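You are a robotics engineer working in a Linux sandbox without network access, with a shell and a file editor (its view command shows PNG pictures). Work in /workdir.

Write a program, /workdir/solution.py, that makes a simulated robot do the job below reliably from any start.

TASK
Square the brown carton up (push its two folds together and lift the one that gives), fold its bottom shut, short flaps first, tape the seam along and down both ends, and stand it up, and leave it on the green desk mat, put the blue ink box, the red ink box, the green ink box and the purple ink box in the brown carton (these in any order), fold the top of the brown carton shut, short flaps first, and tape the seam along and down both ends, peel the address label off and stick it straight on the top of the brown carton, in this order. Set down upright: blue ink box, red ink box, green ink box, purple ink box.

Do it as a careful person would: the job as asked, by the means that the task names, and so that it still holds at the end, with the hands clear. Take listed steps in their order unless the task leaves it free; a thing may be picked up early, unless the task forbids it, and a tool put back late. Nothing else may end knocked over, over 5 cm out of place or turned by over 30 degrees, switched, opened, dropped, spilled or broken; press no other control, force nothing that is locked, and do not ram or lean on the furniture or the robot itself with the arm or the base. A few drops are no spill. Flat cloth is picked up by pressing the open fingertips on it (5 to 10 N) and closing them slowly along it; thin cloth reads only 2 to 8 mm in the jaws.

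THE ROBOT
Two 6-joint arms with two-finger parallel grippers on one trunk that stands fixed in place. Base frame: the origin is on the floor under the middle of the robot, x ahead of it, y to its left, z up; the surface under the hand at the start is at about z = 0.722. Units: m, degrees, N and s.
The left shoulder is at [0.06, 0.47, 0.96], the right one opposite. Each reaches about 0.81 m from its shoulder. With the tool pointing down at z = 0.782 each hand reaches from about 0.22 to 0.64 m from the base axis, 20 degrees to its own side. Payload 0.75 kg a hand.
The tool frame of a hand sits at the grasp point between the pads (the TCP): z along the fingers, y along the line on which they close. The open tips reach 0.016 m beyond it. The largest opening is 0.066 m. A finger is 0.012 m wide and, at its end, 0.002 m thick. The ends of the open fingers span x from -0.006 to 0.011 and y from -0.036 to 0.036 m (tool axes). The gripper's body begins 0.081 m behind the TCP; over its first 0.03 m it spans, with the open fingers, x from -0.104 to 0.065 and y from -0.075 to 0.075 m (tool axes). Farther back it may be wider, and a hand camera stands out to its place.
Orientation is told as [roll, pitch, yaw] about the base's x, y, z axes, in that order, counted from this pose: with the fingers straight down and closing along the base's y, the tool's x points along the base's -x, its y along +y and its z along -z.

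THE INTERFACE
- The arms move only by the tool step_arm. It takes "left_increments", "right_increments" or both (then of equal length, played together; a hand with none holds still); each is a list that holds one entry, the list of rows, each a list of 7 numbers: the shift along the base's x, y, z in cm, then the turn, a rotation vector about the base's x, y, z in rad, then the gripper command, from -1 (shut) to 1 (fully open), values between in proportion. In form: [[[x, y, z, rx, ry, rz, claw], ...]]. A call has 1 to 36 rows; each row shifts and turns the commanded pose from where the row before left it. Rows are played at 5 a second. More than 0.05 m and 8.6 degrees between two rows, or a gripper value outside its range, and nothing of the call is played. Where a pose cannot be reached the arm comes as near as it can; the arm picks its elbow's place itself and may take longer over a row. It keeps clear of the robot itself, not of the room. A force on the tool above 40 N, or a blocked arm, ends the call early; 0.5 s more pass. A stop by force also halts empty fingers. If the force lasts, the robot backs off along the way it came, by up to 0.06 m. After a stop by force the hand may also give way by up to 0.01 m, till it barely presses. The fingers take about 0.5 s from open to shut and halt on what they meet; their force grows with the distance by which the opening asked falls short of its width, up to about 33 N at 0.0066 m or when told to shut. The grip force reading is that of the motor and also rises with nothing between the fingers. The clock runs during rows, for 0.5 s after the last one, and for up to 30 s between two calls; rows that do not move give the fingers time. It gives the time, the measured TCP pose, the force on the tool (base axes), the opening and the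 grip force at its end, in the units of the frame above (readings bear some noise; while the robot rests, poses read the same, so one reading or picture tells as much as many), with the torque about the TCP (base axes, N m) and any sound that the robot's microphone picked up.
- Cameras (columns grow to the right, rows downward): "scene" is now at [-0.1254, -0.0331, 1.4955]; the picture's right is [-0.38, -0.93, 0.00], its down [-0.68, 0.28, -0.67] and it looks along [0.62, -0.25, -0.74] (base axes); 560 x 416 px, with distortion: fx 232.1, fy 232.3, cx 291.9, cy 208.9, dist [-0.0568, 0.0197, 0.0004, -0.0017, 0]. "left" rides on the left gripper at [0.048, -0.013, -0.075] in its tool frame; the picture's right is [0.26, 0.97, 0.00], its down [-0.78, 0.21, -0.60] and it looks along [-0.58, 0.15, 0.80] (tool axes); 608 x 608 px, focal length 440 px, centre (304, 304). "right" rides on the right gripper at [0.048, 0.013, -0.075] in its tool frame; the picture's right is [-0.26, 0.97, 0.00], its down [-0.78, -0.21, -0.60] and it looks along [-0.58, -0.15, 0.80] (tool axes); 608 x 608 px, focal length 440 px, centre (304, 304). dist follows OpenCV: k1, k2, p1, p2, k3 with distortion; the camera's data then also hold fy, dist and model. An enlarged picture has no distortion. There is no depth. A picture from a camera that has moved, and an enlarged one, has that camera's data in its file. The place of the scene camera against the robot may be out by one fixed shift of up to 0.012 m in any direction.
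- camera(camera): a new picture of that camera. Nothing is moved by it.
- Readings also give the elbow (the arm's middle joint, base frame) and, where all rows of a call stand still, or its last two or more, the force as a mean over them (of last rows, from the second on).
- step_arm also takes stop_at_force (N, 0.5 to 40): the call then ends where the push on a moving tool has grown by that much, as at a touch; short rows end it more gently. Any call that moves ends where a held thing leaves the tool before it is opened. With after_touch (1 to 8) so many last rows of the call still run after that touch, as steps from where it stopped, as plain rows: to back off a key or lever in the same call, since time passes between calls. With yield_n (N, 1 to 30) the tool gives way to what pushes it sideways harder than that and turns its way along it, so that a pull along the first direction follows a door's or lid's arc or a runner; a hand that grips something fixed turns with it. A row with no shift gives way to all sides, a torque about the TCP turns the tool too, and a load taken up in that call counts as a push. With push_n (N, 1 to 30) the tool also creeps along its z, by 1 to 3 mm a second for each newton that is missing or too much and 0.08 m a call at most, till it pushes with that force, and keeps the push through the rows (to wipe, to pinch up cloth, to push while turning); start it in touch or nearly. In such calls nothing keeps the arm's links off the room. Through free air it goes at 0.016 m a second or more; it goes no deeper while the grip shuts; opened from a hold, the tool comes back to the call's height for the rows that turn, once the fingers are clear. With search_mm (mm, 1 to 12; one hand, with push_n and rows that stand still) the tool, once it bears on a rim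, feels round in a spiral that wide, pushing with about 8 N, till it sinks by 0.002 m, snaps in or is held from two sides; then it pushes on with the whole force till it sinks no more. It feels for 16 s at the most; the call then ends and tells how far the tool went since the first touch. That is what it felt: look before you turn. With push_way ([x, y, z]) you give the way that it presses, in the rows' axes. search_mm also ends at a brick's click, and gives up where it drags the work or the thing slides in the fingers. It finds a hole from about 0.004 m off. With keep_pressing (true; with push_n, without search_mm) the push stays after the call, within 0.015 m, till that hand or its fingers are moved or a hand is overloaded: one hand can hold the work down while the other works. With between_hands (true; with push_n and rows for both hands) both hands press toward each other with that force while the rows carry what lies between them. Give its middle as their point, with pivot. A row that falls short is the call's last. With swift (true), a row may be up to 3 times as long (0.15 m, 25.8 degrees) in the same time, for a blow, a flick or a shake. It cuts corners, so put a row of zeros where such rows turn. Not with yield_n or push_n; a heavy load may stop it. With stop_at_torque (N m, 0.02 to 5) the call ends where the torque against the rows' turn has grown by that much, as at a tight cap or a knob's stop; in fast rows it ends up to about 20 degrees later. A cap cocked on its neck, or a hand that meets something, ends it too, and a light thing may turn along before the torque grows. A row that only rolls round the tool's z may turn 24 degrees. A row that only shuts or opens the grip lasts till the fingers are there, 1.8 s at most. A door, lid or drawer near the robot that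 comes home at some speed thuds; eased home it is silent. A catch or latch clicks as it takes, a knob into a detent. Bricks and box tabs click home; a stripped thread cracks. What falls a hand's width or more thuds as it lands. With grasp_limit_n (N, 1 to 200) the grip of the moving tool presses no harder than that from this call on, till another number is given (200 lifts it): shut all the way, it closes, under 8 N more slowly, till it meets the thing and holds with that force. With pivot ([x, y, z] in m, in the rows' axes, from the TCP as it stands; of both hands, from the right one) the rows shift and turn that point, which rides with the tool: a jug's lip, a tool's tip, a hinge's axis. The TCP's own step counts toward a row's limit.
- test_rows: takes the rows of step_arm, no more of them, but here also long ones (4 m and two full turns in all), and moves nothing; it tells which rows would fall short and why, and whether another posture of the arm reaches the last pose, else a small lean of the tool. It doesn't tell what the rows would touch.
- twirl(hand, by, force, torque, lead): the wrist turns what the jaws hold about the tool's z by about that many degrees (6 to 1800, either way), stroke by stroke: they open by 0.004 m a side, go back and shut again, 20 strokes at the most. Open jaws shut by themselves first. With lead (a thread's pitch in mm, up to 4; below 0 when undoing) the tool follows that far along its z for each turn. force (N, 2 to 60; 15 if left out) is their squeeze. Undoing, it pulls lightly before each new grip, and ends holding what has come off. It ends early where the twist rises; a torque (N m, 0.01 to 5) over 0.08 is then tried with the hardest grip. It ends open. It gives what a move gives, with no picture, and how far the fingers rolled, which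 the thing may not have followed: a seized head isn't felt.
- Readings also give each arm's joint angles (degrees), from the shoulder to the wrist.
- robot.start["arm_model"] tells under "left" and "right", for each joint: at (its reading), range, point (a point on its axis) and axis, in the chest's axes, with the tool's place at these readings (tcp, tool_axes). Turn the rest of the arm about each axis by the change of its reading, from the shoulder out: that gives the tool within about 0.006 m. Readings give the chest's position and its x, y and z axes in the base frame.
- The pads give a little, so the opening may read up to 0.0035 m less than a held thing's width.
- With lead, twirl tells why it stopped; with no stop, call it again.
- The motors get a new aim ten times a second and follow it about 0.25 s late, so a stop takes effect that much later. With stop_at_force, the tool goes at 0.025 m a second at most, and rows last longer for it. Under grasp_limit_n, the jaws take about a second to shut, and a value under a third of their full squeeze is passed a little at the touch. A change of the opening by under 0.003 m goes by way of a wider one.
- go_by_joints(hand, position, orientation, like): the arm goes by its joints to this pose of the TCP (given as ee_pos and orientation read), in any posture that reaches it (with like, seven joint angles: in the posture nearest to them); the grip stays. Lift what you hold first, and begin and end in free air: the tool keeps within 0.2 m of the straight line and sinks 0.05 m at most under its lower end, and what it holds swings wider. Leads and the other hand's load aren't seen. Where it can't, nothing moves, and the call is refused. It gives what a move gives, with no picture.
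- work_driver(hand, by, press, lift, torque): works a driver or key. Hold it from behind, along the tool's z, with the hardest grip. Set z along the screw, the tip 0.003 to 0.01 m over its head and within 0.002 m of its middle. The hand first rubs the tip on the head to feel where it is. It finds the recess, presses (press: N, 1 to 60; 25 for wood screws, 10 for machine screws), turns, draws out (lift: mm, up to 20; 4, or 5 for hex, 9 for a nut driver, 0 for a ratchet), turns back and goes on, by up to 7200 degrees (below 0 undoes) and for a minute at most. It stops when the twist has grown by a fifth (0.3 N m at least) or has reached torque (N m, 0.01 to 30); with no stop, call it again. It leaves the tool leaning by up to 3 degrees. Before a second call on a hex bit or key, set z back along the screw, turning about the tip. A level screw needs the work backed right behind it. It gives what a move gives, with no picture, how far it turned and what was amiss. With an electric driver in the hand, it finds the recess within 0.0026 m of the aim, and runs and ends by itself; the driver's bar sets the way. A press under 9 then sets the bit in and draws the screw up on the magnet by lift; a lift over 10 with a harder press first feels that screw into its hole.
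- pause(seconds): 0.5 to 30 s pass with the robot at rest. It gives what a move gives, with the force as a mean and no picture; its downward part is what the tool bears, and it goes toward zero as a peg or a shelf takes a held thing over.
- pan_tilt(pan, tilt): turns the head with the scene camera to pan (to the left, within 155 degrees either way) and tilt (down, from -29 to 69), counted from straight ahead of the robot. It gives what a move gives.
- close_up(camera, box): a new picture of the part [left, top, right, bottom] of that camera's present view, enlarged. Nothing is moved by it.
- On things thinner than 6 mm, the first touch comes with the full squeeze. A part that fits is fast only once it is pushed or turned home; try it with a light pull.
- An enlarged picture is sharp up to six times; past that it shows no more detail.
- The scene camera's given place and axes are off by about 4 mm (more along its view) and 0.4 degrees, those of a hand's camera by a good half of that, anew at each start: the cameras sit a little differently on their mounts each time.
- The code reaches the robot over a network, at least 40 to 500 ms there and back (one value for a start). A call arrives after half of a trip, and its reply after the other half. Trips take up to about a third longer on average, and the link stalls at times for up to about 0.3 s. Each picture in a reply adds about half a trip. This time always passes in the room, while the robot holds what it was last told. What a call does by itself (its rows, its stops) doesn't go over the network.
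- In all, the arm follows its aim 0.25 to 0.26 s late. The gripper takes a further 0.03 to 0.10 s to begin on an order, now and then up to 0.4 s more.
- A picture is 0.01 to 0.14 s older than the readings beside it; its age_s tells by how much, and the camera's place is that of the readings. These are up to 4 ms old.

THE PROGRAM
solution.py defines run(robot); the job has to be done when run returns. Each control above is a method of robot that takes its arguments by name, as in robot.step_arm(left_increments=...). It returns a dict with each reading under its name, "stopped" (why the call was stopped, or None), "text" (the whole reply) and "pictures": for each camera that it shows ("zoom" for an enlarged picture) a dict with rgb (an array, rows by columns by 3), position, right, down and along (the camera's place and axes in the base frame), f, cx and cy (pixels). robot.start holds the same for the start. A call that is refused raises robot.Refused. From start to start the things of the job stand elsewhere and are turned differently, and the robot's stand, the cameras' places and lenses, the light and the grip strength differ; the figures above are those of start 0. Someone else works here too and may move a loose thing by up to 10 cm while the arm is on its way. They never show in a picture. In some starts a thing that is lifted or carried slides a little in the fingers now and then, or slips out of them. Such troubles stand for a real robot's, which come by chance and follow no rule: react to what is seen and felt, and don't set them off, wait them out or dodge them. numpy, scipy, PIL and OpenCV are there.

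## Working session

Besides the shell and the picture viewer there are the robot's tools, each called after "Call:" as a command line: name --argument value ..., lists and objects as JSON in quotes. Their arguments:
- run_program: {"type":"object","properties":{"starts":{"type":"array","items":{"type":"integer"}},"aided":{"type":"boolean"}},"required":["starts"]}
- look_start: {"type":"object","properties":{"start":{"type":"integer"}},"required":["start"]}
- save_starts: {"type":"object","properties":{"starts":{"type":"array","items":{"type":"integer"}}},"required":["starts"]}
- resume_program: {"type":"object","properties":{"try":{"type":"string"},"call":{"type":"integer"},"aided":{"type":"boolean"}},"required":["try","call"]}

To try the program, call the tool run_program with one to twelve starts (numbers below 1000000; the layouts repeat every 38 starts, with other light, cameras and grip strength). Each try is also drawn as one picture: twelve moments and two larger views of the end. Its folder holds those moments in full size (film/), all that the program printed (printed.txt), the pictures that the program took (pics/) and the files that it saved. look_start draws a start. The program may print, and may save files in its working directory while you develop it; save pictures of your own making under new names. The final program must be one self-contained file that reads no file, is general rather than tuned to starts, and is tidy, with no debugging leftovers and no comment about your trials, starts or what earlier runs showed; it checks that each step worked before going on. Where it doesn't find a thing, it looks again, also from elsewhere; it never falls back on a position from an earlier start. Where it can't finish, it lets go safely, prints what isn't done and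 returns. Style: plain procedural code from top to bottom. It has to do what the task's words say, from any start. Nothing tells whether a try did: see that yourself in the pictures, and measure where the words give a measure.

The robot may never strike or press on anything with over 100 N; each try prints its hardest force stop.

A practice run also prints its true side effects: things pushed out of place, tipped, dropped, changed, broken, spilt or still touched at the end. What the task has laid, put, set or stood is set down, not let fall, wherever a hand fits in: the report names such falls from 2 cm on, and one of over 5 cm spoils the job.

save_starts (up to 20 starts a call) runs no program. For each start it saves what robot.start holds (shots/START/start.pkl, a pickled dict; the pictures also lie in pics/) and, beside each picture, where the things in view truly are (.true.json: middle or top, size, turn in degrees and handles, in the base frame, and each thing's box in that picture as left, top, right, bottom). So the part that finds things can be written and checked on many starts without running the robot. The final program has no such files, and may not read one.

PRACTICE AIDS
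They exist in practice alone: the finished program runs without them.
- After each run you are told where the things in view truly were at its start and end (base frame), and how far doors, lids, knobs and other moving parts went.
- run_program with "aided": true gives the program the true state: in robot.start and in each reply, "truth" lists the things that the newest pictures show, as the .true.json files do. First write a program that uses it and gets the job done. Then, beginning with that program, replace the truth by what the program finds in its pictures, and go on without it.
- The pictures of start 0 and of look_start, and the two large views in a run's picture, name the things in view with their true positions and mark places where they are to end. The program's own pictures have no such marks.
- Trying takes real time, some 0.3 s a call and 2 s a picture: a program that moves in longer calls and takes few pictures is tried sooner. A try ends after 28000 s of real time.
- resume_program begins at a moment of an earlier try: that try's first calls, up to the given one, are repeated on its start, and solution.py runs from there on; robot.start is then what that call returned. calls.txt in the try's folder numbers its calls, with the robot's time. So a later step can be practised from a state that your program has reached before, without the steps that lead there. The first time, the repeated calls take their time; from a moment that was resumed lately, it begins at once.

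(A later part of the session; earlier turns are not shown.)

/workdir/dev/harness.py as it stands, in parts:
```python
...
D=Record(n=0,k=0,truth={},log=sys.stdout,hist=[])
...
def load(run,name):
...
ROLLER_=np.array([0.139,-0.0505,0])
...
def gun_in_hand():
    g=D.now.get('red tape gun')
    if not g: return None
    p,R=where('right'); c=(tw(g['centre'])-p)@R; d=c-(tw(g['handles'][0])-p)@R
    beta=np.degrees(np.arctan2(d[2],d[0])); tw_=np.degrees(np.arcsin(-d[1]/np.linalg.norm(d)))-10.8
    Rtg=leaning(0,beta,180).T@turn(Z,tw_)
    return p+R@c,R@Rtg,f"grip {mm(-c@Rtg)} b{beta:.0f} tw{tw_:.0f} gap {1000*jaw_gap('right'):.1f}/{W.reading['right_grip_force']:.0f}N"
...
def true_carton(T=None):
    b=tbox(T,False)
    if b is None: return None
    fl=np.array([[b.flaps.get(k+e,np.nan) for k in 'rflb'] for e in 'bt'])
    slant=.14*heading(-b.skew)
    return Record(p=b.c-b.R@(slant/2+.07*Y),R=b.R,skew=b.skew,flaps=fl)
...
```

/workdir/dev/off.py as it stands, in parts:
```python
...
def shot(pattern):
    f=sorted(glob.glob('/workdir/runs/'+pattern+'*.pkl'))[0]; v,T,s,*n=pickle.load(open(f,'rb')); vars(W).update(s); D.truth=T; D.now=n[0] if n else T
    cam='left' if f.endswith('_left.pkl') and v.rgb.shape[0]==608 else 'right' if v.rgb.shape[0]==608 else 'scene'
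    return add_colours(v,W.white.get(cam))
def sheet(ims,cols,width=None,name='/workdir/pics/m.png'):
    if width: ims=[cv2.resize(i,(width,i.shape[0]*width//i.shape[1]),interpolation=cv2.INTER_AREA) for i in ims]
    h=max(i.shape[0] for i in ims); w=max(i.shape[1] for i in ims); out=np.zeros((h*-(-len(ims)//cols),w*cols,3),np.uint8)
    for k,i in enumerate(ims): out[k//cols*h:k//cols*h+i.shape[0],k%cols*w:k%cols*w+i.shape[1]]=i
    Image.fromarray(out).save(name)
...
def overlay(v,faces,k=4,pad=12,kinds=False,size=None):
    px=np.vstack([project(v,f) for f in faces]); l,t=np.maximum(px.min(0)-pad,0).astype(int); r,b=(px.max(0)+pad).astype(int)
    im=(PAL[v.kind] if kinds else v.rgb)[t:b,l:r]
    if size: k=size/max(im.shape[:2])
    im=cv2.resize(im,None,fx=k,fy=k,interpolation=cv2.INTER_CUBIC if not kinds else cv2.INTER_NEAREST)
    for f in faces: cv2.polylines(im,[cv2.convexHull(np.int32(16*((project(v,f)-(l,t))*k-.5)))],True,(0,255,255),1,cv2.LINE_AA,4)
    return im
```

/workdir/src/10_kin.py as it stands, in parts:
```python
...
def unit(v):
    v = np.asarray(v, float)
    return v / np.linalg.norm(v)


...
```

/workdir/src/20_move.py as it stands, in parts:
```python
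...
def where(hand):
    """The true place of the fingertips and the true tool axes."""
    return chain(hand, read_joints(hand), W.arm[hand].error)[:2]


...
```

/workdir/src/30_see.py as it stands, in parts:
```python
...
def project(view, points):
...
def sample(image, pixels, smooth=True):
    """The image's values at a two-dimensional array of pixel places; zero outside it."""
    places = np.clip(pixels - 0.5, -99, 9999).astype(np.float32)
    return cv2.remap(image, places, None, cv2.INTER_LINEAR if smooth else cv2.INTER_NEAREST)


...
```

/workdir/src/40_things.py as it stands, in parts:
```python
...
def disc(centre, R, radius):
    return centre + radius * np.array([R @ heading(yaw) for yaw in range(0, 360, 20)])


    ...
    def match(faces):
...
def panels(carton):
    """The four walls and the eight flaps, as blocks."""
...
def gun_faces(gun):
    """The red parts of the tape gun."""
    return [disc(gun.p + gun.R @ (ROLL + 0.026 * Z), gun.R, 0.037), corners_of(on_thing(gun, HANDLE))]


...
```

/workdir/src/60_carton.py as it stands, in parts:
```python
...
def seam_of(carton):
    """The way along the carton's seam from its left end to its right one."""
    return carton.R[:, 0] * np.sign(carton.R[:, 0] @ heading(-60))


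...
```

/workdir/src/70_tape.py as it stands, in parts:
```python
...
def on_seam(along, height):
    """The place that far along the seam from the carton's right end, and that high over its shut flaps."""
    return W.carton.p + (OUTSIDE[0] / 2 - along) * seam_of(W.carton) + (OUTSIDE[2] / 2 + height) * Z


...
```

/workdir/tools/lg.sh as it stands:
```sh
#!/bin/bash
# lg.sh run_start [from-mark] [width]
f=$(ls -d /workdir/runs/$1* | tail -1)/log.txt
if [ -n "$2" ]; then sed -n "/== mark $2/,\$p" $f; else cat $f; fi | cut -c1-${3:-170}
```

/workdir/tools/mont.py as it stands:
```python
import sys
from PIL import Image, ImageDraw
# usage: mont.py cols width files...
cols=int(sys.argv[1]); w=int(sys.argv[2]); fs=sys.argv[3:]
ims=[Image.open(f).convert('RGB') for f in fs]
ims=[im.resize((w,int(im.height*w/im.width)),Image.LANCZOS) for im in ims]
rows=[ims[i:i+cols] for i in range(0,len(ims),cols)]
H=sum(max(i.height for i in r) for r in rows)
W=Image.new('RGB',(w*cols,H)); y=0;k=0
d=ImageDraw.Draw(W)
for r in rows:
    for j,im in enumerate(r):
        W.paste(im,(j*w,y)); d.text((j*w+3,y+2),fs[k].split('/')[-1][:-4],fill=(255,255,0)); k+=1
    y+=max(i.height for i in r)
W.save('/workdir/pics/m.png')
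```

```bash
cd /workdir && cat > tools/tp.py <<'E'
import sys,glob,re
for d in sorted(glob.glob(f'/workdir/runs/{sys.argv[1]}*')):
    print('#',d.split('/')[-1]); out=''
    for l in open(d+'/log.txt'):
        l=l.strip()
        if 'choose lay_tape' in l: 
            if out: print(out)
            out=l.replace('choose lay_tape ','')+' '; first=True
        elif not out: continue
        elif l.startswith('roller'):
            m=re.match(r'roller (\S+) (\S+) (\S+) tilt (\S+) grip (\S+ \S+ \S+) b(\d+)',l)
            if first: out+=f"[grip {m[5]} b{m[6]}] "; first=False
            out+=f"({m[1]},{m[2]},{m[3]}) "
        elif 'heard' in l: out+=''.join(w[0].upper() for w in re.findall(r'rip|snap|thud',l))+' '+('STOP ' if 'stop' in l else '')
        elif '!!' in l: out+='<'+l[3:80]+'> '
        elif 'orange' in l: out+='\n      '+l
    print(out)
E
python3 tools/tp.py 064
```

```text
# 064_start40

# 064_start44
282 r(-5,55) r1.00 0s [grip -51 -19 -23 b47] (-17,7,-72) (-13,10,-16) (10,12,13) (32,15,14) (44,15,13) (48,21,14) (184,23,12) (219,23,-34) (221,26,-70) 
      333 orange -2 0
      334 orange 1 2 1 -2 -7 2 -47 -12 -12 -4 0 1 -11 -8 0 0
352 r(-5,55) r1.00 0s [grip -44 -17 -17 b50] (-15,-5,-64) RR (-14,-5,-9) R (11,-1,13) R (32,0,13) R (49,-1,14) (50,0,14) RRRR RRR (192,2,12) R (220,4,-27) R (219,3,-65) S 
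      404 orange 30 24
      405 orange 65 61 61 63 63 62 60 60 61 59 60 59 58 60 14 16
422 r(-5,55) r1.00 0s [grip -51 -17 -20 b49] (-15,-1,-69) RR (-16,0,-14) R (9,5,14) R (28,6,13) R (44,9,13) (45,7,14) RRRR RR (186,8,10) R (218,8,-29) R (218,6,-68) S 
      475 orange 32 21
      476 orange 62 62 65 61 63 61 63 61 63 58 58 58 59 61 17 15<833 step_arm stopped in row 2 (left hand): the arm was blocked; the commanded> <851 step_arm stopped in row 2 (left hand): the arm was blocked; the commanded> <870 step_arm stopped in row 2 (left hand): the arm was blocked; the commanded> 
# 064_start46
247 r(-5,55) r1.00 0s [grip -45 -19 -22 b47] (-12,8,-65) (-14,12,-9) 
      257 orange the right hand does not meet what it should press on
      272 orange -2 0
      273 orange -4 -3 -2 -2 -4 -52 -28 -8 -4 -4 -2 -3 1 -7 -2 -1
290 r(-5,55) r1.00 0s [grip -45 -19 -22 b47] (-13,5,-66) RR (-13,5,-8) R (7,11,13) (27,15,14) (47,17,14) (46,16,14) S (196,24,12) (226,33,-30) (227,37,-67) 
      340 orange 34 23
      341 orange 64 -2 -1 -1 -1 -1 -1 -2 -1 -2 -1 -1 -1 0 -2 -1
358 r(-5,55) r1.00 0s [grip -42 -20 -21 b47] (-17,6,-63) RR (-17,3,-6) R (5,9,14) (27,15,14) (45,17,14) (47,19,14) S (197,26,14) (225,49,-30) (228,58,-61) 
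      410 orange 26 23
      411 orange 64 -1 -1 0 0 -1 -1 -1 -1 -1 -1 -1 -1 0 -2 0
426 r(-5,55) r1.00 0s [grip -45 -18 -20 b49] (-14,-2,-65) RR (-15,0,-9) R (12,4,14) R (31,7,14) R (47,5,13) (49,6,14) RRR RRR (194,8,12) R (221,10,-28) R (220,14,-67) S 
      478 orange 32 25
      479 orange 62 62 62 62 62 59 59 58 58 59 55 54 54 56 25 24<698 step_arm right hand out of reach, approached as far as the arm can: row 3> <813 step_arm stopped in row 2 (left hand): the arm was blocked; the commanded> <833 step_arm stopped in row 2 (right hand): the force on the tool passed its > <855 step_arm stopped in row 2 (left hand): the arm was blocked; the commanded> 
# 064_start52
247 r(-5,55) r1.00 0s [grip -43 -18 -17 b51] (-13,-11,-62) RR (-14,-11,-10) R (10,-5,13) R (31,-4,13) R (49,-2,14) (50,-1,14) RRRRR RR (194,2,11) R R (219,0,-23) R (220,0,-63) S 
      296 orange 27 21
      297 orange 64 65 65 65 64 64 63 62 61 60 60 58 60 60 39 38<447 step_arm stopped in row 4 (right hand): the held thing left the tool; the> 
# 064_start59
343 r(-5,55) r1.00 0s R [grip -46 -20 -23 b48] (-14,2,-62) R (-16,4,-8) R (12,10,14) (31,13,13) (50,13,14) (49,13,14) S (198,16,10) R (220,16,-25) R (222,23,-67) S 
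      396 orange 25 19
      397 orange 63 -1 -1 1 -1 -1 -2 -1 0 -1 -2 -1 0 -4 35 28
417 r(-5,55) r1.00 0s [grip -47 -19 -22 b48] (-14,2,-66) RR (-14,4,-11) R (10,9,14) R (29,10,13) R (48,13,14) (50,13,14) RRR R (192,13,11) SR (221,13,-32) R (220,18,-68) S 
      464 orange 23 18
      465 orange 59 60 62 62 61 61 60 59 58 59 58 39 -1 -9 35 27
480 r(-5,55) r1.00 0s [grip -48 -19 -23 b48] (-12,5,-67) RR (-13,11,-13) R (8,15,14) (29,17,14) (50,17,14) (51,17,14) S (190,24,11) R (223,20,-31) (225,27,-70) S 
      530 orange 24 24
      531 orange 61 61 62 63 62 61 59 59 59 58 57 4 -1 -2 32 23
545 r(-5,55) r1.00 0s [grip -47 -19 -22 b48] (-14,1,-67) RR (-14,1,-14) R (13,6,13) R (31,9,13) R (46,11,14) (46,9,14) RRR RR (192,11,10) R R (220,14,-32) R (222,19,-71) S 
      593 orange 27 22
      594 orange 60 60 61 62 62 60 59 59 59 57 56 57 56 56 32 25
# 064_start72
303 r(-5,55) r1.00 0s [grip -52 -19 -18 b51] (-15,-13,-67) RR (-11,-11,-12) R (9,-11,14) R (28,-9,14) R (44,-9,14) (45,-8,14) RRRRR RR (189,-3,11) R (220,-5,-26) R (218,-6,-65) S 
      354 orange 15 8
      355 orange 59 60 59 59 59 61 60 58 60 56 57 57 55 47 16 12
372 r(-5,55) r1.00 0s [grip -47 -19 -22 b48] (-16,1,-64) RR (-13,2,-10) R (9,3,13) R (25,4,13) R (46,5,13) (46,4,13) RRR RRR (198,4,10) R R (217,8,-23) R (217,6,-62) S 
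      423 orange 15 7
      424 orange 58 59 59 60 60 60 59 58 58 56 56 57 56 47 16 12
443 r(-5,55) r1.00 0s R [grip -47 -18 -22 b49] (-19,-3,-60) R (-14,2,-6) R (10,1,13) R (28,4,13) R (47,4,13) (49,2,13) RRRRR RR (202,5,10) R (215,4,-18) R (215,3,-58) S 
      496 orange 12 5
      497 orange 58 59 58 59 59 59 59 58 57 57 57 57 55 46 15 13
513 r(-5,55) r1.00 0s [grip -51 -19 -24 b48] (-15,3,-68) RR (-15,6,-15) R (11,5,14) R (32,6,13) R (46,7,14) (47,7,14) RRRR R (194,11,11) SR (220,11,-26) R (219,10,-65) S 
      561 orange 14 9
      562 orange 59 59 58 60 60 60 60 57 59 58 58 56 56 46 15 11
```

```bash
cd /workdir && ls runs/064_start44/*tape.png | head -12 | tr '\n' ' '; python3 tools/mont.py 3 1500 runs/064_start44/s*_291_tape.png runs/064_start44/s*_296_tape.png runs/064_start44/s*_306_tape.png runs/064_start44/s*_309_tape.png runs/064_start44/s*_405_.png runs/064_start72/s*_423_right.png
```

```text
runs/064_start44/s35_274_tape.png runs/064_start44/s37_291_tape.png runs/064_start44/s38_293_tape.png runs/064_start44/s39_296_tape.png runs/064_start44/s40_299_tape.png runs/064_start44/s41_301_tape.png runs/064_start44/s42_306_tape.png runs/064_start44/s43_309_tape.png runs/064_start44/s44_316_tape.png runs/064_start44/s45_318_tape.png runs/064_start44/s51_341_tape.png runs/064_start44/s53_362_tape.png 
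```

View /workdir/pics/m.png

```text
read_image /workdir/pics/m.png failed: ret.returncode=1, ret.stderr=b'convert: the picture is 4500x2608 pixels; each side may be at most 4096\n'
```

```bash
cd /workdir && python3 tools/mont.py 3 520 runs/064_start44/s*_291_tape.png runs/064_start44/s*_296_tape.png runs/064_start44/s*_306_tape.png runs/064_start44/s*_309_tape.png runs/064_start44/s*_405_.png runs/064_start72/s*_423_right.png
```

```text
(no output)
```

View /workdir/pics/m.png

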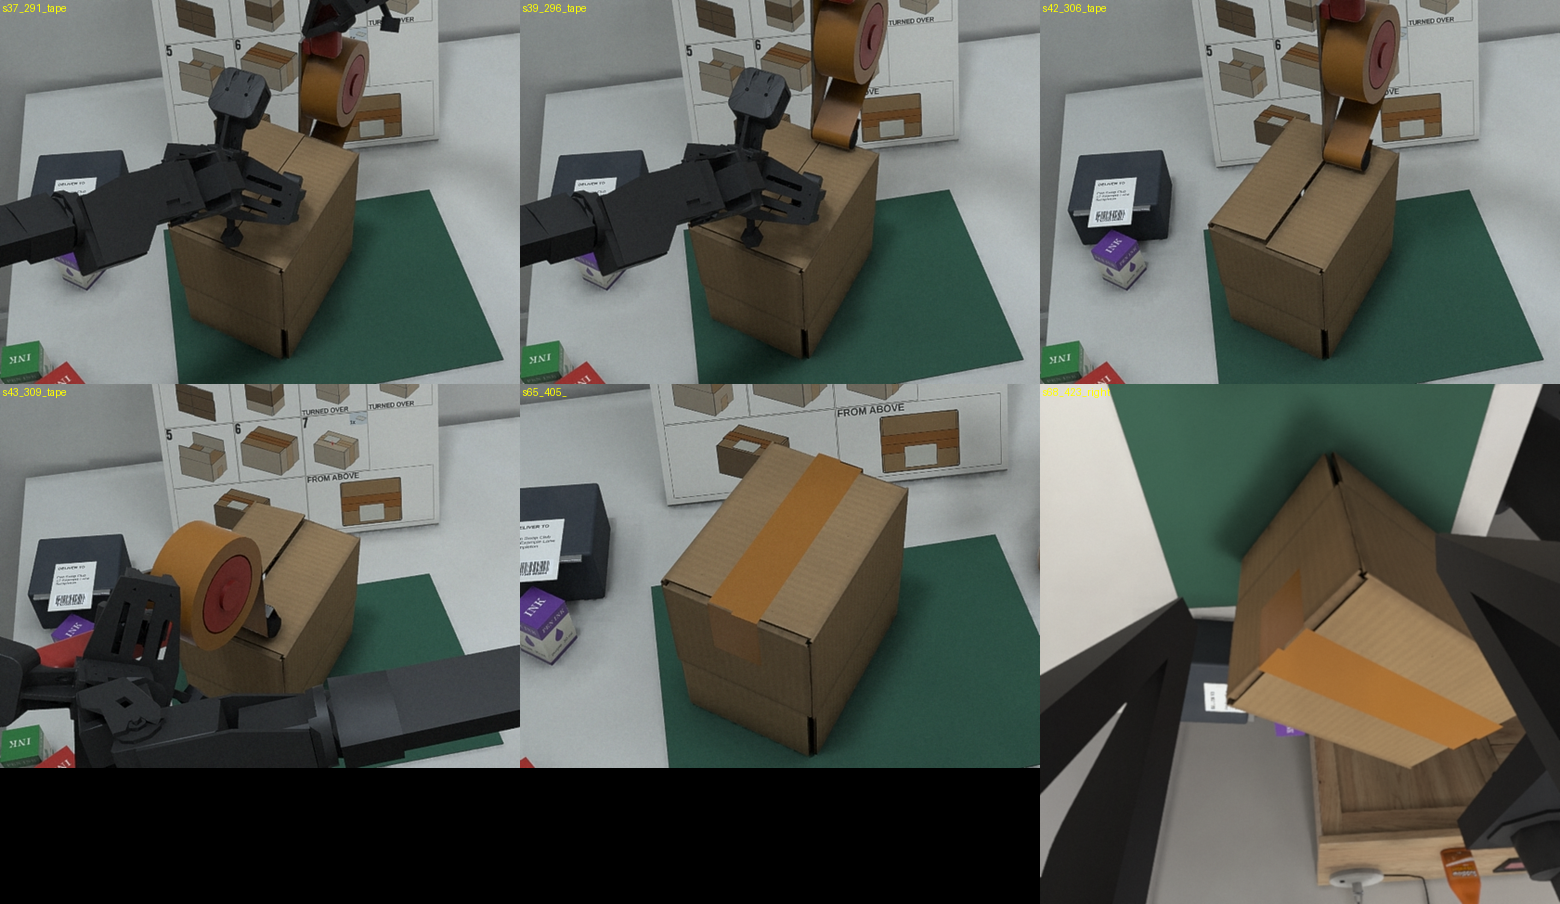

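```bash
cd /workdir && cat dev/off.py; cat > /tmp/a1.py <<'E'
import sys; sys.path.insert(0,'/workdir/dev')
from harness import *
for d in sorted(glob.glob('/workdir/runs/064*')):
    print('#',d[-7:]); out=''; last=0
    for f in sorted(glob.glob(d+'/s*_tape.pkl'),key=lambda f:int(f.split('/')[-1].split('_')[1])):
        v,T,st,now=pickle.load(open(f,'rb')); vars(W).update(st); D.now=now; D.truth=T
        n=int(f.split('/')[-1].split('_')[1])
        if not W.arm['right'].load:
            if out: print(out)
            out=f'{n}: '; c0=None; continue
        g=gun_in_hand(); t=true_carton()
        if not g or not t: out+='- '; continue
        c,Rg,s=g; r=c+Rg@ROLLER_
        seam=seam_of(t); mid=np.mean([w.centre for w in panels(t)[:4]],0)
        ac=np.cross(Z,-seam); 
        if c0 is None: c0=1; out+=f"[seam err {1000*(on_seam(0,0)-mid)@ac:.0f} {1000*(on_seam(.207,0)-mid)@ac:.0f}] "
        p,R=where('right'); m=p+R@W.arm['right'].load.contact; a=W.arm['right']; cm=a.p+a.R@a.load.contact
        out+=f"{1000*(r-mid)@ac:.0f}(g{1000*(r-m)@ac:.0f} a{1000*(m-cm)@ac:.0f}) "
    print(out)
E
python3 /tmp/a1.py
```

```text
"offline helpers: load a kept picture with its state"
import sys; sys.path.insert(0,'/workdir/dev')
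from harness import *
def shot(pattern):
    f=sorted(glob.glob('/workdir/runs/'+pattern+'*.pkl'))[0]; v,T,s,*n=pickle.load(open(f,'rb')); vars(W).update(s); D.truth=T; D.now=n[0] if n else T
    cam='left' if f.endswith('_left.pkl') and v.rgb.shape[0]==608 else 'right' if v.rgb.shape[0]==608 else 'scene'
    return add_colours(v,W.white.get(cam))
def sheet(ims,cols,width=None,name='/workdir/pics/m.png'):
    if width: ims=[cv2.resize(i,(width,i.shape[0]*width//i.shape[1]),interpolation=cv2.INTER_AREA) for i in ims]
    h=max(i.shape[0] for i in ims); w=max(i.shape[1] for i in ims); out=np.zeros((h*-(-len(ims)//cols),w*cols,3),np.uint8)
    for k,i in enumerate(ims): out[k//cols*h:k//cols*h+i.shape[0],k%cols*w:k%cols*w+i.shape[1]]=i
    Image.fromarray(out).save(name)
PAL=np.uint8([(255,255,255),(40,110,90),(200,160,110),(255,140,0),(255,0,0),(0,80,255),(0,220,0),(160,0,220),(0,0,0)])
def overlay(v,faces,k=4,pad=12,kinds=False,size=None):
    px=np.vstack([project(v,f) for f in faces]); l,t=np.maximum(px.min(0)-pad,0).astype(int); r,b=(px.max(0)+pad).astype(int)
    im=(PAL[v.kind] if kinds else v.rgb)[t:b,l:r]
    if size: k=size/max(im.shape[:2])
    im=cv2.resize(im,None,fx=k,fy=k,interpolation=cv2.INTER_CUBIC if not kinds else cv2.INTER_NEAREST)
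    for f in faces: cv2.polylines(im,[cv2.convexHull(np.int32(16*((project(v,f)-(l,t))*k-.5)))],True,(0,255,255),1,cv2.LINE_AA,4)
    return im
# start40

# start44
274: [seam err -0 4] 7(g7 a-0) 10(g9 a1) 12(g10 a2) 15(g15 a0) 15(g13 a1) 22(g20 a1) 24(g23 a0) 24(g26 a-3) 28(g29 a-3) 
341: [seam err -3 3] -9(g-7 a1) -8(g-8 a3) -3(g-4 a4) -2(g-4 a5) -3(g-5 a4) -2(g-5 a5) 4(g2 a-0) 7(g8 a-3) 6(g7 a-4) 
411: [seam err -4 4] -5(g-1 a-1) -4(g-1 a0) 2(g4 a1) 4(g6 a0) 7(g7 a2) 5(g4 a3) 11(g9 a-1) 12(g12 a-4) 10(g13 a-6) 
# start46
239: [seam err -3 1] 5(g8 a-0) 9(g12 a-1) 
283: [seam err -3 2] 2(g5 a0) 2(g5 a-0) 8(g9 a2) 13(g13 a2) 15(g12 a5) 14(g11 a5) 24(g24 a1) 34(g36 a-2) 38(g41 a-4) 
349: [seam err -4 1] 1(g5 a0) -2(g2 a-0) 5(g7 a2) 11(g12 a3) 14(g13 a4) 16(g13 a5) 27(g25 a2) 50(g52 a-2) 59(g63 a-4) 
418: [seam err -5 1] -7(g-3 a1) -5(g1 a-2) -0(g2 a1) 3(g5 a2) 1(g2 a2) 2(g3 a2) 10(g7 a1) 12(g13 a-3) 16(g17 a-3) 
# start52
236: [seam err -2 2] -14(g-11 a-0) -13(g-13 a2) -8(g-8 a2) -6(g-7 a3) -3(g-5 a3) -3(g-6 a4) 4(g1 a1) 2(g2 a-2) 1(g2 a-2) 
# start59
331: [seam err -2 2] 0(g4 a-2) 2(g5 a-1) 9(g9 a1) 12(g11 a2) 13(g10 a3) 12(g8 a5) 19(g14 a2) 18(g19 a-2) 25(g25 a-2) 
408: [seam err -4 1] -2(g3 a-1) 0(g5 a-1) 5(g8 a0) 7(g12 a-1) 11(g14 a-1) 10(g12 a0) 14(g12 a0) 14(g16 a-3) 19(g20 a-2) 
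472: [seam err -7 1] -2(g5 a-0) 4(g9 a1) 9(g11 a3) 11(g15 a1) 12(g13 a3) 12(g13 a4) 26(g20 a4) 22(g22 a-2) 29(g28 a-0) 
538: [seam err -3 -2] -3(g2 a-2) -2(g2 a-1) 4(g6 a1) 7(g9 a0) 9(g9 a1) 6(g7 a1) 13(g11 a0) 14(g19 a-5) 19(g22 a-3) 
# start72
296: [seam err -2 -1] -15(g-11 a-2) -12(g-11 a-0) -12(g-10 a-1) -10(g-8 a-0) -11(g-9 a0) -10(g-10 a1) -4(g-3 a-1) -6(g-1 a-4) -6(g-2 a-3) 
365: [seam err -3 -0] -3(g3 a-2) -0(g1 a1) 1(g2 a1) 1(g2 a1) 2(g3 a1) 2(g2 a2) 5(g6 a-1) 9(g12 a-4) 7(g9 a-4) 
434: [seam err -3 1] -6(g-0 a-3) 1(g2 a0) -1(g0 a1) 2(g2 a2) 2(g2 a1) 1(g-0 a3) 6(g6 a-0) 4(g7 a-3) 3(g7 a-4) 
505: [seam err -2 2] 0(g5 a-3) 4(g4 a2) 2(g5 a-1) 5(g6 a-0) 6(g8 a-1) 6(g7 a-0) 14(g13 a-1) 13(g15 a-4) 12(g15 a-5) 
```

```bash
cd /workdir && cat > /tmp/a2.py <<'E'
import sys; sys.path.insert(0,'/workdir/dev')
from off import *
def tape_faces(gun):
    rims=[disc(gun.p+gun.R@(ROLL+side*0.024*Z),gun.R,0.054) for side in (1,-1)]
    ends=[disc(gun.p+gun.R@(ROLLER+side*0.024*Z),gun.R,0.012) for side in (1,-1)]
    rib=np.array([gun.p+gun.R@(np.array(p)+side*.024*Z) for p in ([.075,-.03,0],[.133,-.061,0]) for side in (1,-1)])
    return [np.vstack(rims),np.vstack(ends),rib]
ims=[]
for pat in ('064_start44/s*_296_tape','064_start46/s*_439_tape','064_start52/s*_26?_tape','064_start59/s*_35[6-9]_tape','064_start72/s*_31[7-9]_tape'):
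    try: v=shot(pat)
    except Exception as e: print(pat,e); continue
    c,Rg,s=gun_in_hand(); g=Record(p=c,R=Rg)
    ims+= [overlay(v,gun_faces(g)[:1]+tape_faces(g),size=500,pad=25),overlay(v,gun_faces(g)[:1]+tape_faces(g),size=500,kinds=True,pad=25)]
sheet(ims,4)
E
python3 /tmp/a2.py
```

```text
064_start46/s*_439_tape list index out of range
```

View /workdir/pics/m.png

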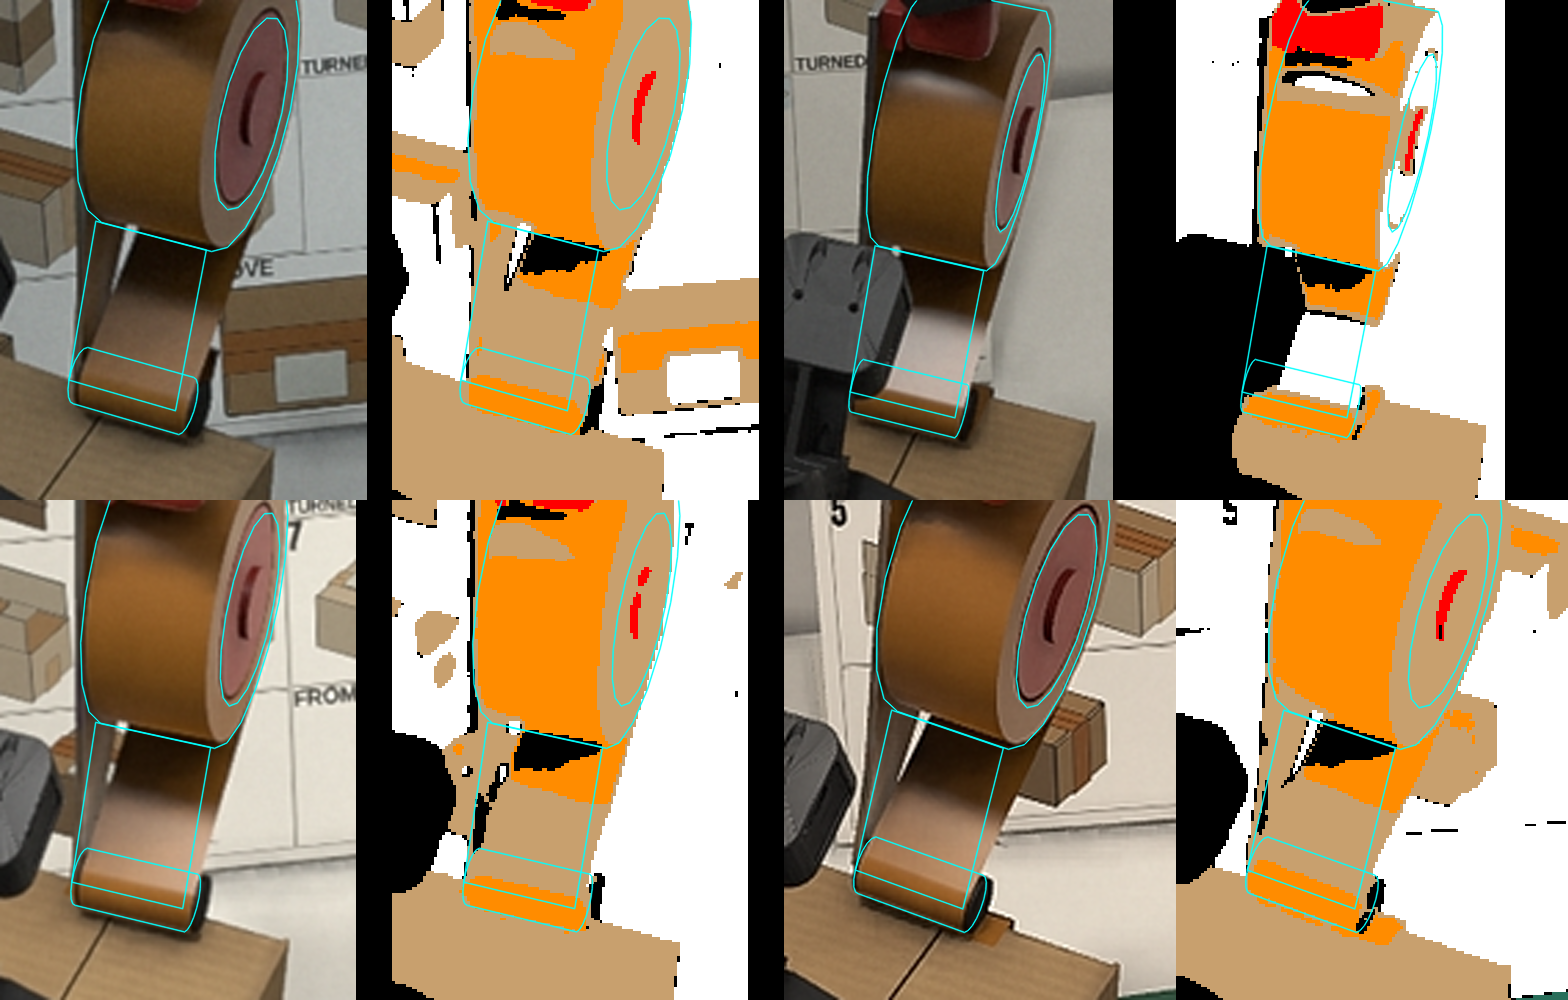

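```bash
cd /workdir && cat > /tmp/a3.py <<'E'
import sys; sys.path.insert(0,'/workdir/dev')
from off import *
def off_axle(view,centre,axle,radius,tall,slack):
    up=unit(np.cross(axle,view.p-centre)); front=np.cross(up,axle)
    us,vs=np.arange(-.06,.0601,.001),np.arange(-tall/2-slack,tall/2+slack+1e-6,.001)
    pts=centre+np.sqrt(np.maximum(radius**2-vs**2*(slack==0),0))[:,None,None]*front+vs[:,None,None]*up+us[:,None]*axle
    m=sample((view.kind==TAPE).astype(np.float32),project(view,pts))
    k=np.tile(np.r_[[-1]*8,[1/3]*49,[-1]*8]/16.3,(round(tall*1000),1)).astype(np.float32)/round(tall*1000)
    s=cv2.matchTemplate(m,k,cv2.TM_CCORR); i,j=np.unravel_index(s.argmax(),s.shape)
    w=np.maximum(s[i]-s.max()+.1,0)
    return (w@us[32:-32])/w.sum(),s.max()
rows=[]
for d in sorted(glob.glob('/workdir/runs/064*')):
    k=0
    for f in sorted(glob.glob(d+'/s*_tape.pkl'),key=lambda f:int(f.split('/')[-1].split('_')[1])):
        st=pickle.load(open(f,'rb'))[2]
        k=k+1 if st['arm']['right'].load else 0
        if k not in (3,): continue
        v=shot(f[14:-4]); c,Rg,s=gun_in_hand(); t=true_carton(); ac=np.cross(Z,-seam_of(t)); mid=np.mean([w.centre for w in panels(t)[:4]],0)
        p,R=where('right'); G=R@GUN_HOLD.T; ax=G[:,2]
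        m=p+G@(ROLLER-GUN_GRIP); e=(on_seam(0.01,0)-mid)@ac
        a,qa=off_axle(v,p+G@(ROLL-GUN_GRIP),ax,.054,.03,0); b,qb=off_axle(v,m,ax,.012,.008,.012)
        true=(c+Rg@ROLLER_-m)@ac
        print(d[-2:],'true g %.0f (+seam %.0f) roll true %.1f meas %.1f q%.2f | roller %.1f q%.2f'%(1e3*true,1e3*(true+e),1e3*(c+Rg@ROLL-p-G@(ROLL-GUN_GRIP))@ac,1e3*a,qa,1e3*b,qb),round(ax@ac,2)); rows.append((true,a,b))
r=np.array(rows)*1e3
for j in (1,2): c=np.polyfit(r[:,j],r[:,0],1); print(c,np.std(np.polyval(c,r[:,j])-r[:,0]))
E
python3 /tmp/a3.py
```

```text
44 true g 10 (+seam 10) roll true 6.5 meas 6.3 q0.66 | roller 16.0 q0.92 1.0
44 true g -4 (+seam -7) roll true -3.2 meas -4.6 q0.76 | roller -5.1 q0.92 1.0
44 true g 4 (+seam 1) roll true 2.0 meas 0.5 q0.58 | roller 5.1 q0.96 1.0
46 true g 9 (+seam 6) roll true 5.1 meas 4.2 q0.75 | roller 13.1 q0.82 1.0
46 true g 7 (+seam 3) roll true 3.8 meas 3.7 q0.82 | roller 13.0 q0.88 1.0
46 true g 2 (+seam -2) roll true 1.3 meas -0.0 q0.74 | roller 6.8 q0.95 1.0
52 true g -8 (+seam -10) roll true -4.9 meas -5.9 q0.75 | roller 4.5 q0.86 1.0
59 true g 9 (+seam 7) roll true 5.7 meas 4.6 q0.78 | roller 11.9 q0.86 1.0
59 true g 8 (+seam 4) roll true 5.1 meas 4.2 q0.77 | roller 11.1 q0.95 1.0
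59 true g 11 (+seam 5) roll true 7.1 meas 6.4 q0.75 | roller 15.4 q0.86 1.0
59 true g 6 (+seam 3) roll true 3.6 meas 2.5 q0.74 | roller 8.0 q0.93 1.0
72 true g -10 (+seam -12) roll true -6.1 meas -3.0 q0.73 | roller -6.3 q0.92 1.0
72 true g 2 (+seam -1) roll true 1.8 meas 2.3 q0.89 | roller 5.9 q0.95 1.0
72 true g 0 (+seam -2) roll true 0.6 meas 1.4 q0.86 | roller 4.1 q0.96 1.0
72 true g 5 (+seam 3) roll true 4.2 meas 5.7 q0.81 | roller 11.2 q0.96 1.0
[1.529 0.616] 2.4208976205411683
[ 0.87  -3.177] 2.6611133087204193
```

```bash
cd /workdir && bash tools/lg.sh 064_start44 pack 200 | head -32; ls runs/064_start44/ | grep -E '_(7[7-9].|8[0-4].)_.*png' | tr '\n' ' '; python3 tools/mont.py 3 520 $(ls runs/064_start44/*.png | grep -E '/s[0-9]+_(77.|8[0-4].|7[89].)_' | sort -t_ -k3 -n | head -9)
```

```text
== mark pack call 774 t 1791.7
774 choose bend_flaps l(35,0,-1) r1.00 r(22,-20,-1) r1.00 1s
777 carton 410 -113 -38 err 2 0 2 y-0.6 t0 skew 86/88 flaps -57 -63 -55 -66 / -54 -69 -51 -65 (90 - 90 -) q 75 3 4 x2
783 flaps l e -2 -1 1 F -2 7 -1 | r e 1 2 3 F 14 4 -3 | 409 -113 779 y-37 up 0 0 90 s88.4 -53 -69 -43 -65
786 flaps l e -1 0 -1 F -5 9 1 | r e 2 -2 1 F 14 3 -2 | 409 -113 779 y-37 up 0 0 90 s88.4 -28 -69 -18 -65
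789 flaps l e 0 0 1 F -5 10 0 | r e -1 0 -1 F 13 3 -2 | 409 -112 779 y-38 up 0 0 90 s88.4 0 -69 12 -65
792 flaps l e 0 0 0 F -6 11 1 | r e 1 0 1 F 13 3 0 | 409 -112 779 y-38 up 0 0 90 s88.4 27 -69 36 -65
795 flaps l e 0 -1 0 F -8 13 3 | r e 1 -1 2 F 13 2 1 | 409 -112 779 y-38 up 0 0 90 s88.4 53 -69 59 -65
798 flaps l e 1 -1 2 F -4 6 5 | r e 1 0 3 F 2 -1 7 | 409 -112 779 y-38 up 0 0 90 s88.4 80 -69 80 -65
801 flaps l e 1 1 1 F -3 6 3 | r e -4 6 0 F 2 2 5 | 409 -112 779 y-38 up 0 0 90 s88.4 110 -69 105 -
806 flaps l e 2 0 -2 F -1 4 3 | r e -4 7 2 F -10 -1 8 | 409 -112 779 y-37 up 0 0 90 s88.4 123 - 122 -
812 carton 408 -110 -37 no truth q 84 4 3 x4
== mark short2 call 813 t 1872.8
813 choose bend_flaps l(50,20,1) r1.00 r(50,20,1) r1.00 0s
817 carton 409 -111 -38 err 0 2 2 y-0.1 t0 skew 88/88 flaps 69 -63 77 -66 / 74 -69 73 -65 (- 90 - 90) q 85 3 2 x1
822 flaps l e 2 6 -4 F 6 -4 -5 | r e -5 -1 -2 F -1 -1 -6 | 409 -112 779 y-38 up 0 0 90 s88.4 74 -63 73 -59
825 flaps l e 4 1 3 F 2 2 -4 | r e -1 0 -1 F -1 -2 -7 | 410 -113 779 y-37 up 0 0 90 s88.4 74 -31 73 -30
828 flaps l e 1 0 0 F 5 -1 -3 | r e 0 -1 0 F -6 -5 1 | 410 -113 779 y-37 up 0 0 90 s88.4 74 -6 73 -4
831 flaps l e 16 12 0 F 3 8 -3 | r e 2 -3 1 F -13 -12 5 | 420 -109 779 y-36 up 0 0 90 s89.8 74 10 74 11
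  !! 833 step_arm stopped in row 2 (left hand): the arm was blocked; the commanded pose is now the measured one
836 flaps l e -1 -2 3 F 5 6 0 | r e 3 0 0 F -5 -7 -2 | 434 -102 780 y-39 up 0 0 90 s89.9 76 12 76 12
839 carton 419 -110 -34 err 1 -1 2 y0.8 t0 skew 93/90 flaps 69 -4 77 -6 / 74 -6 73 -5 (- - - 90) q 81 3 3 x1
839 choose bend_flaps l(50,20,1) r1.00 r(50,20,1) r1.00 0s
844 carton 418 -110 -33 err 1 0 2 y1.3 t0 skew 92/90 flaps 69 -4 77 -6 / 74 -6 73 -5 (- - - 90) q 81 3 3 x1
847 flaps l e 6 4 3 F -7 6 0 | r e -1 -2 -1 F -6 -4 1 | 417 -110 779 y-35 up 0 0 90 s89.9 74 -3 73 0
850 flaps l e 30 20 4 F -3 20 8 | r e 1 -3 2 F -18 -19 11 | 430 -100 779 y-37 up 0 0 90 s89.9 74 11 74 11
  !! 851 step_arm stopped in row 2 (left hand): the arm was blocked; the commanded pose is now the measured one
854 flaps l e -1 -6 10 F 4 7 2 | r e 1 1 0 F -3 -6 -1 | 434 -95 780 y-39 up 0 0 90 s89.9 76 12 76 12
857 carton 421 -103 -32 err 1 0 2 y0.9 t0 skew 92/90 flaps 69 -3 77 -6 / 74 -5 73 -4 (- - - 90) q 81 3 4 x2
857 choose bend_flaps l(50,20,1) r1.00 r(50,20,1) r1.00 0s
862 carton 422 -104 -32 err 2 -1 2 y0.7 t0 skew 93/90 flaps 69 -3 77 -6 / 74 -5 73 -4 (- - - 90) q 81 3 3 x1
866 flaps l e 7 3 1 F -5 5 0 | r e -1 -2 -2 F -6 -4 3 | 420 -102 780 y-33 up 0 0 90 s89.9 74 -2 73 0
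s119_773_right.png s120_777_.png s121_806_flaps.png s122_809_.png s123_812_.png s124_817_.png s125_836_flaps.png s126_839_.png s127_844_.png 
```

View /workdir/pics/m.png

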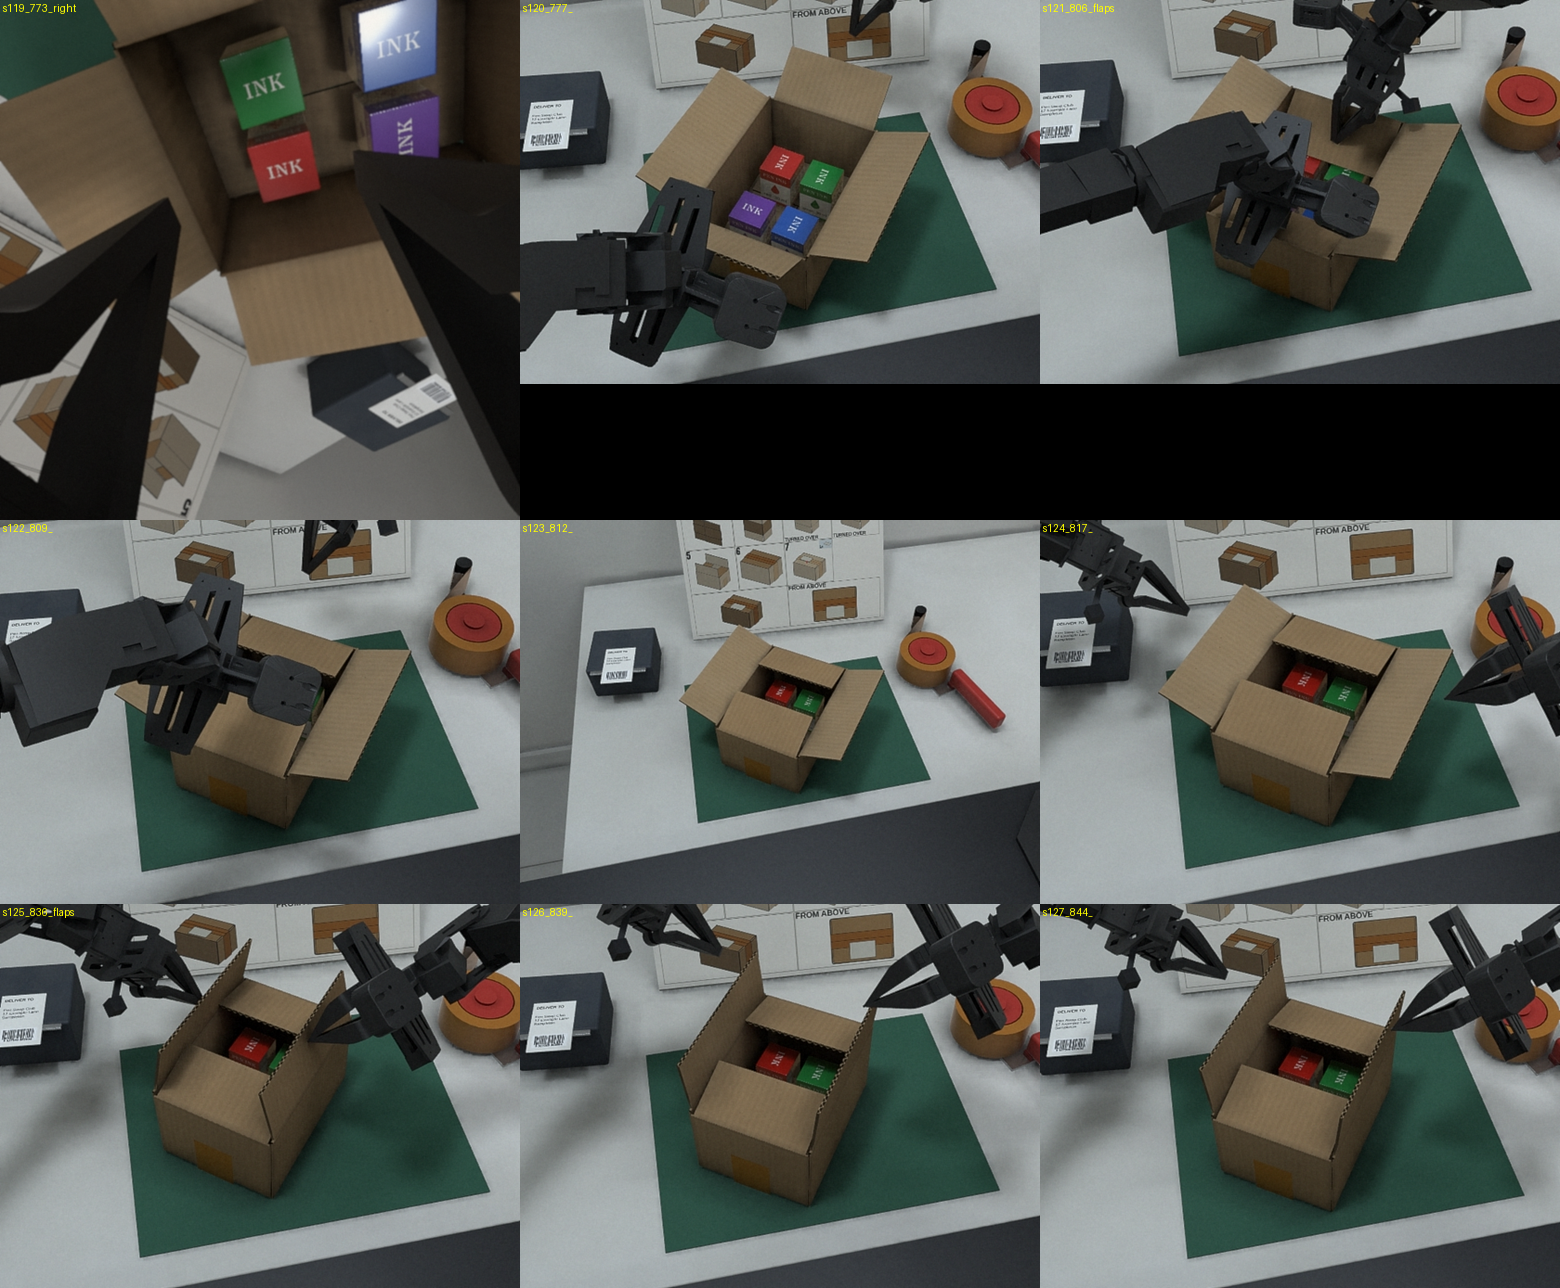

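```bash
cd /workdir && for s in 44 59 72 46; do bash tools/lg.sh 064_start$s yaw 150 | sed -n '1,/== mark long/p' | grep -v choose | sed -e 's/ l e .*|//' | tr '\n' ';' | sed -e 's/flaps [0-9]* -\?[0-9]* [0-9]* y-[0-9]* up/f/g' -e 's/ s[0-9.]* / /g'; echo; echo; done; bash tools/lg.sh 064_start40 cal 150 | head -30
```

```text
== mark yaw call 218 t 439.8;221 carton 406 -121 -34 err -3 2 -1 y1.1 t0 skew 88/91 flaps 90 0 89 0 / 87 -1 86 -1 (- - - 0) q 86 3 1 x1;227 f 0 0 -90 87 4 86 2;230 f 0 0 -90 87 28 86 31;233 f 0 0 -90 87 46 86 47;236 f 0 0 -90 88 49 88 49;  !! 238 step_arm stopped in row 1 (left hand): the force on the tool passed its limit at 40 N (the readings are from after the stop); the commanded p;240 f 0 1 -89 89 49 88 47;243 carton 426 -102 -36 err -3 2 -1 y1.4 t0 skew 87/88 flaps 90 26 89 52 / 87 27 87 27 (- 0 - -) q 87 3 1 x1;248 carton 424 -101 -36 err -4 3 -1 y0.8 t0 skew 86/88 flaps 90 26 89 52 / 87 27 87 27 (- - - 2) q 88 3 1 x1;252 f 0 2 -88 88 27 87 60;255 f 0 0 -90 89 46 89 84;260 f 0 0 -90 90 74 90 90;263 carton 444 -83 -37 err 0 -1 -1 y1.1 t0 skew 88/88 flaps 90 43 89 51 / 88 42 88 53 (- - - 1) q 90 2 0 x1;== mark long call 264 t 555.3;

== mark yaw call 278 t 530.3;281 carton 403 -118 -35 err -2 3 -1 y0.9 t0 skew 90/92 flaps 90 0 88 0 / 86 -1 86 -1 (- 2 - -) q 88 3 0 x1;284 f 0 0 -90 86 2 86 2;287 f 0 0 -90 86 27 86 28;290 f 0 0 -90 88 49 87 56;293 f 0 0 -90 88 55 89 60;297 f 0 0 -90 89 57 89 63;300 carton 417 -108 -34 err -2 0 -1 y0.8 t0 skew 90/90 flaps 90 32 88 54 / 86 32 86 34 (- -1 - -) q 89 4 1 x2;303 carton 415 -107 -34 err -4 1 -1 y0.5 t0 skew 89/90 flaps 90 32 88 54 / 86 32 86 34 (- - - 1) q 88 4 1 x2;310 f 0 0 -90 87 42 86 50;313 f 0 0 -90 89 70 89 81;318 f 0 0 -90 - 89 90 90;321 carton 419 -109 -34 err 1 0 -1 y0.5 t0 skew 87/89 flaps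 90 49 88 49 / 88 52 88 53 (- - - 1) q 93 3 0 x1;== mark long call 322 t 642.9;

== mark yaw call 241 t 435.1;244 carton 436 -121 -34 err -3 1 -1 y1.1 t0 skew 89/91 flaps 90 0 88 0 / 86 -1 86 0 (- 0 - -) q 88 2 1 x1;249 f 0 0 -90 86 3 86 1;252 f 0 0 -90 86 29 86 18;255 f 0 0 -90 88 56 88 68;258 f 0 0 -90 89 60 89 67;262 f 0 0 -90 89 62 89 70;265 carton 453 -105 -36 err -3 -1 -1 y1.3 t0 skew 89/90 flaps 90 35 88 64 / 86 35 87 40 (- -1 - -) q 91 3 2 x1;269 carton 451 -105 -36 err -4 0 -1 y1.2 t0 skew 88/90 flaps 90 35 88 64 / 86 35 87 40 (- - - 2) q 90 3 2 x1;274 f 0 0 -90 88 42 88 64;277 f 0 0 -90 90 75 90 90;281 f 0 0 -90 - 76 90 90;284 carton 466 -94 -37 err 0 -2 -1 y1.5 t0 skew 88/88 flaps 90 44 88 53 / 88 44 88 53 (- - - 2) q 94 2 1 x1;== mark long call 285 t 537.4;

== mark yaw call 201 t 389.3;204 carton 385 -118 -34 err -3 2 -1 y1.1 t0 skew 89/91 flaps 87 0 88 0 / 87 0 86 0 (- 0 - -) q 87 2 2 x1;211 f 0 0 -90 87 3 86 2;214 f 0 0 -90 87 33 87 29;217 f 0 0 -90 88 59 88 63;220 f 0 0 -90 89 83 89 85;224 f 0 0 -90 90 90 90 90;227 carton 387 -116 -30 err 0 0 -1 y0.4 t0 skew 87/89 flaps 87 49 88 49 / 88 53 88 53 (- 1 - -) q 90 3 2 x1;== mark long call 228 t 442.0;

== mark cal call 59 t 121.1
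61 carton 472 -70 -90 no truth q 98 1 1 x1
62 red tape gun 486 -434 749 
63 address label 560 162 795 err 1 1 0 y1 tilt0
65 blue ink box 307 37 751 err -2 -1 -1 y2 tilt3
67 red ink box 320 217 751 err -1 -1 0 y0 tilt0
69 green ink box 477 132 751 err 1 0 0 y2 tilt0
71 purple ink box 453 242 751 err 0 0 0 y-1 tilt0
== mark survey call 72 t 132.4
72 choose path_to_ink l(0,0,0.066) r1.00 0s
74 blue ink box 312 38 751 err 2 0 -1 y0 tilt3
81 choose set_ink_down l(374 236 751,0,0.085) r0.92 0s
87 blue ink box 376 238 751 err 3 -1 0 y1 tilt0
87 choose path_to_folds None 0s
87 choose push_flat_carton None 0s
87 choose push_flat_carton r(597 -140 722,-966 258 0,0.075,38,-90) r1.00 0s
90 carton 471 -70 -90 err 3 -1 0 y0.2 t0 skew 2/2 flaps 0 0 0 0 / - 0 0 0 (0 - - 0) q 98 1 1 x1
93 ground {'r': 6.1}
96 carton 397 -54 -88 err 2 -1 0 y-0.1 t0 skew 2/2 flaps 0 0 0 0 / - 0 0 1 (- 0 0 0) q 98 1 1 x1
96 choose path_to_folds l(45,-90,0) r0.45 r(30,90,0) r1.00 0s
96 choose path_to_folds l(45,-90,0) r0.45 r(30,90,0) r1.00 0s
96 choose path_to_ink l(0,0,0.066) r1.00 0s
99 blue ink box 376 238 751 err 3 -1 0 y0 tilt0
104 choose set_ink_down l(385 236 751,0,0.085) r0.93 0s
111 blue ink box 387 237 751 err 3 -1 0 y1 tilt0
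111 choose path_to_ink l(0,0,0.066) r1.00 0s
113 green ink box 477 131 751 err 1 -1 0 y0 tilt0
120 choose set_ink_down l(462 176 751,-45,0.085) r0.92 0s
126 green ink box 462 175 751 err 3 -2 0 y0 tilt0
126 choose path_to_folds l(45,-90,0) r0.45 r(30,90,0) r1.00 0s
```

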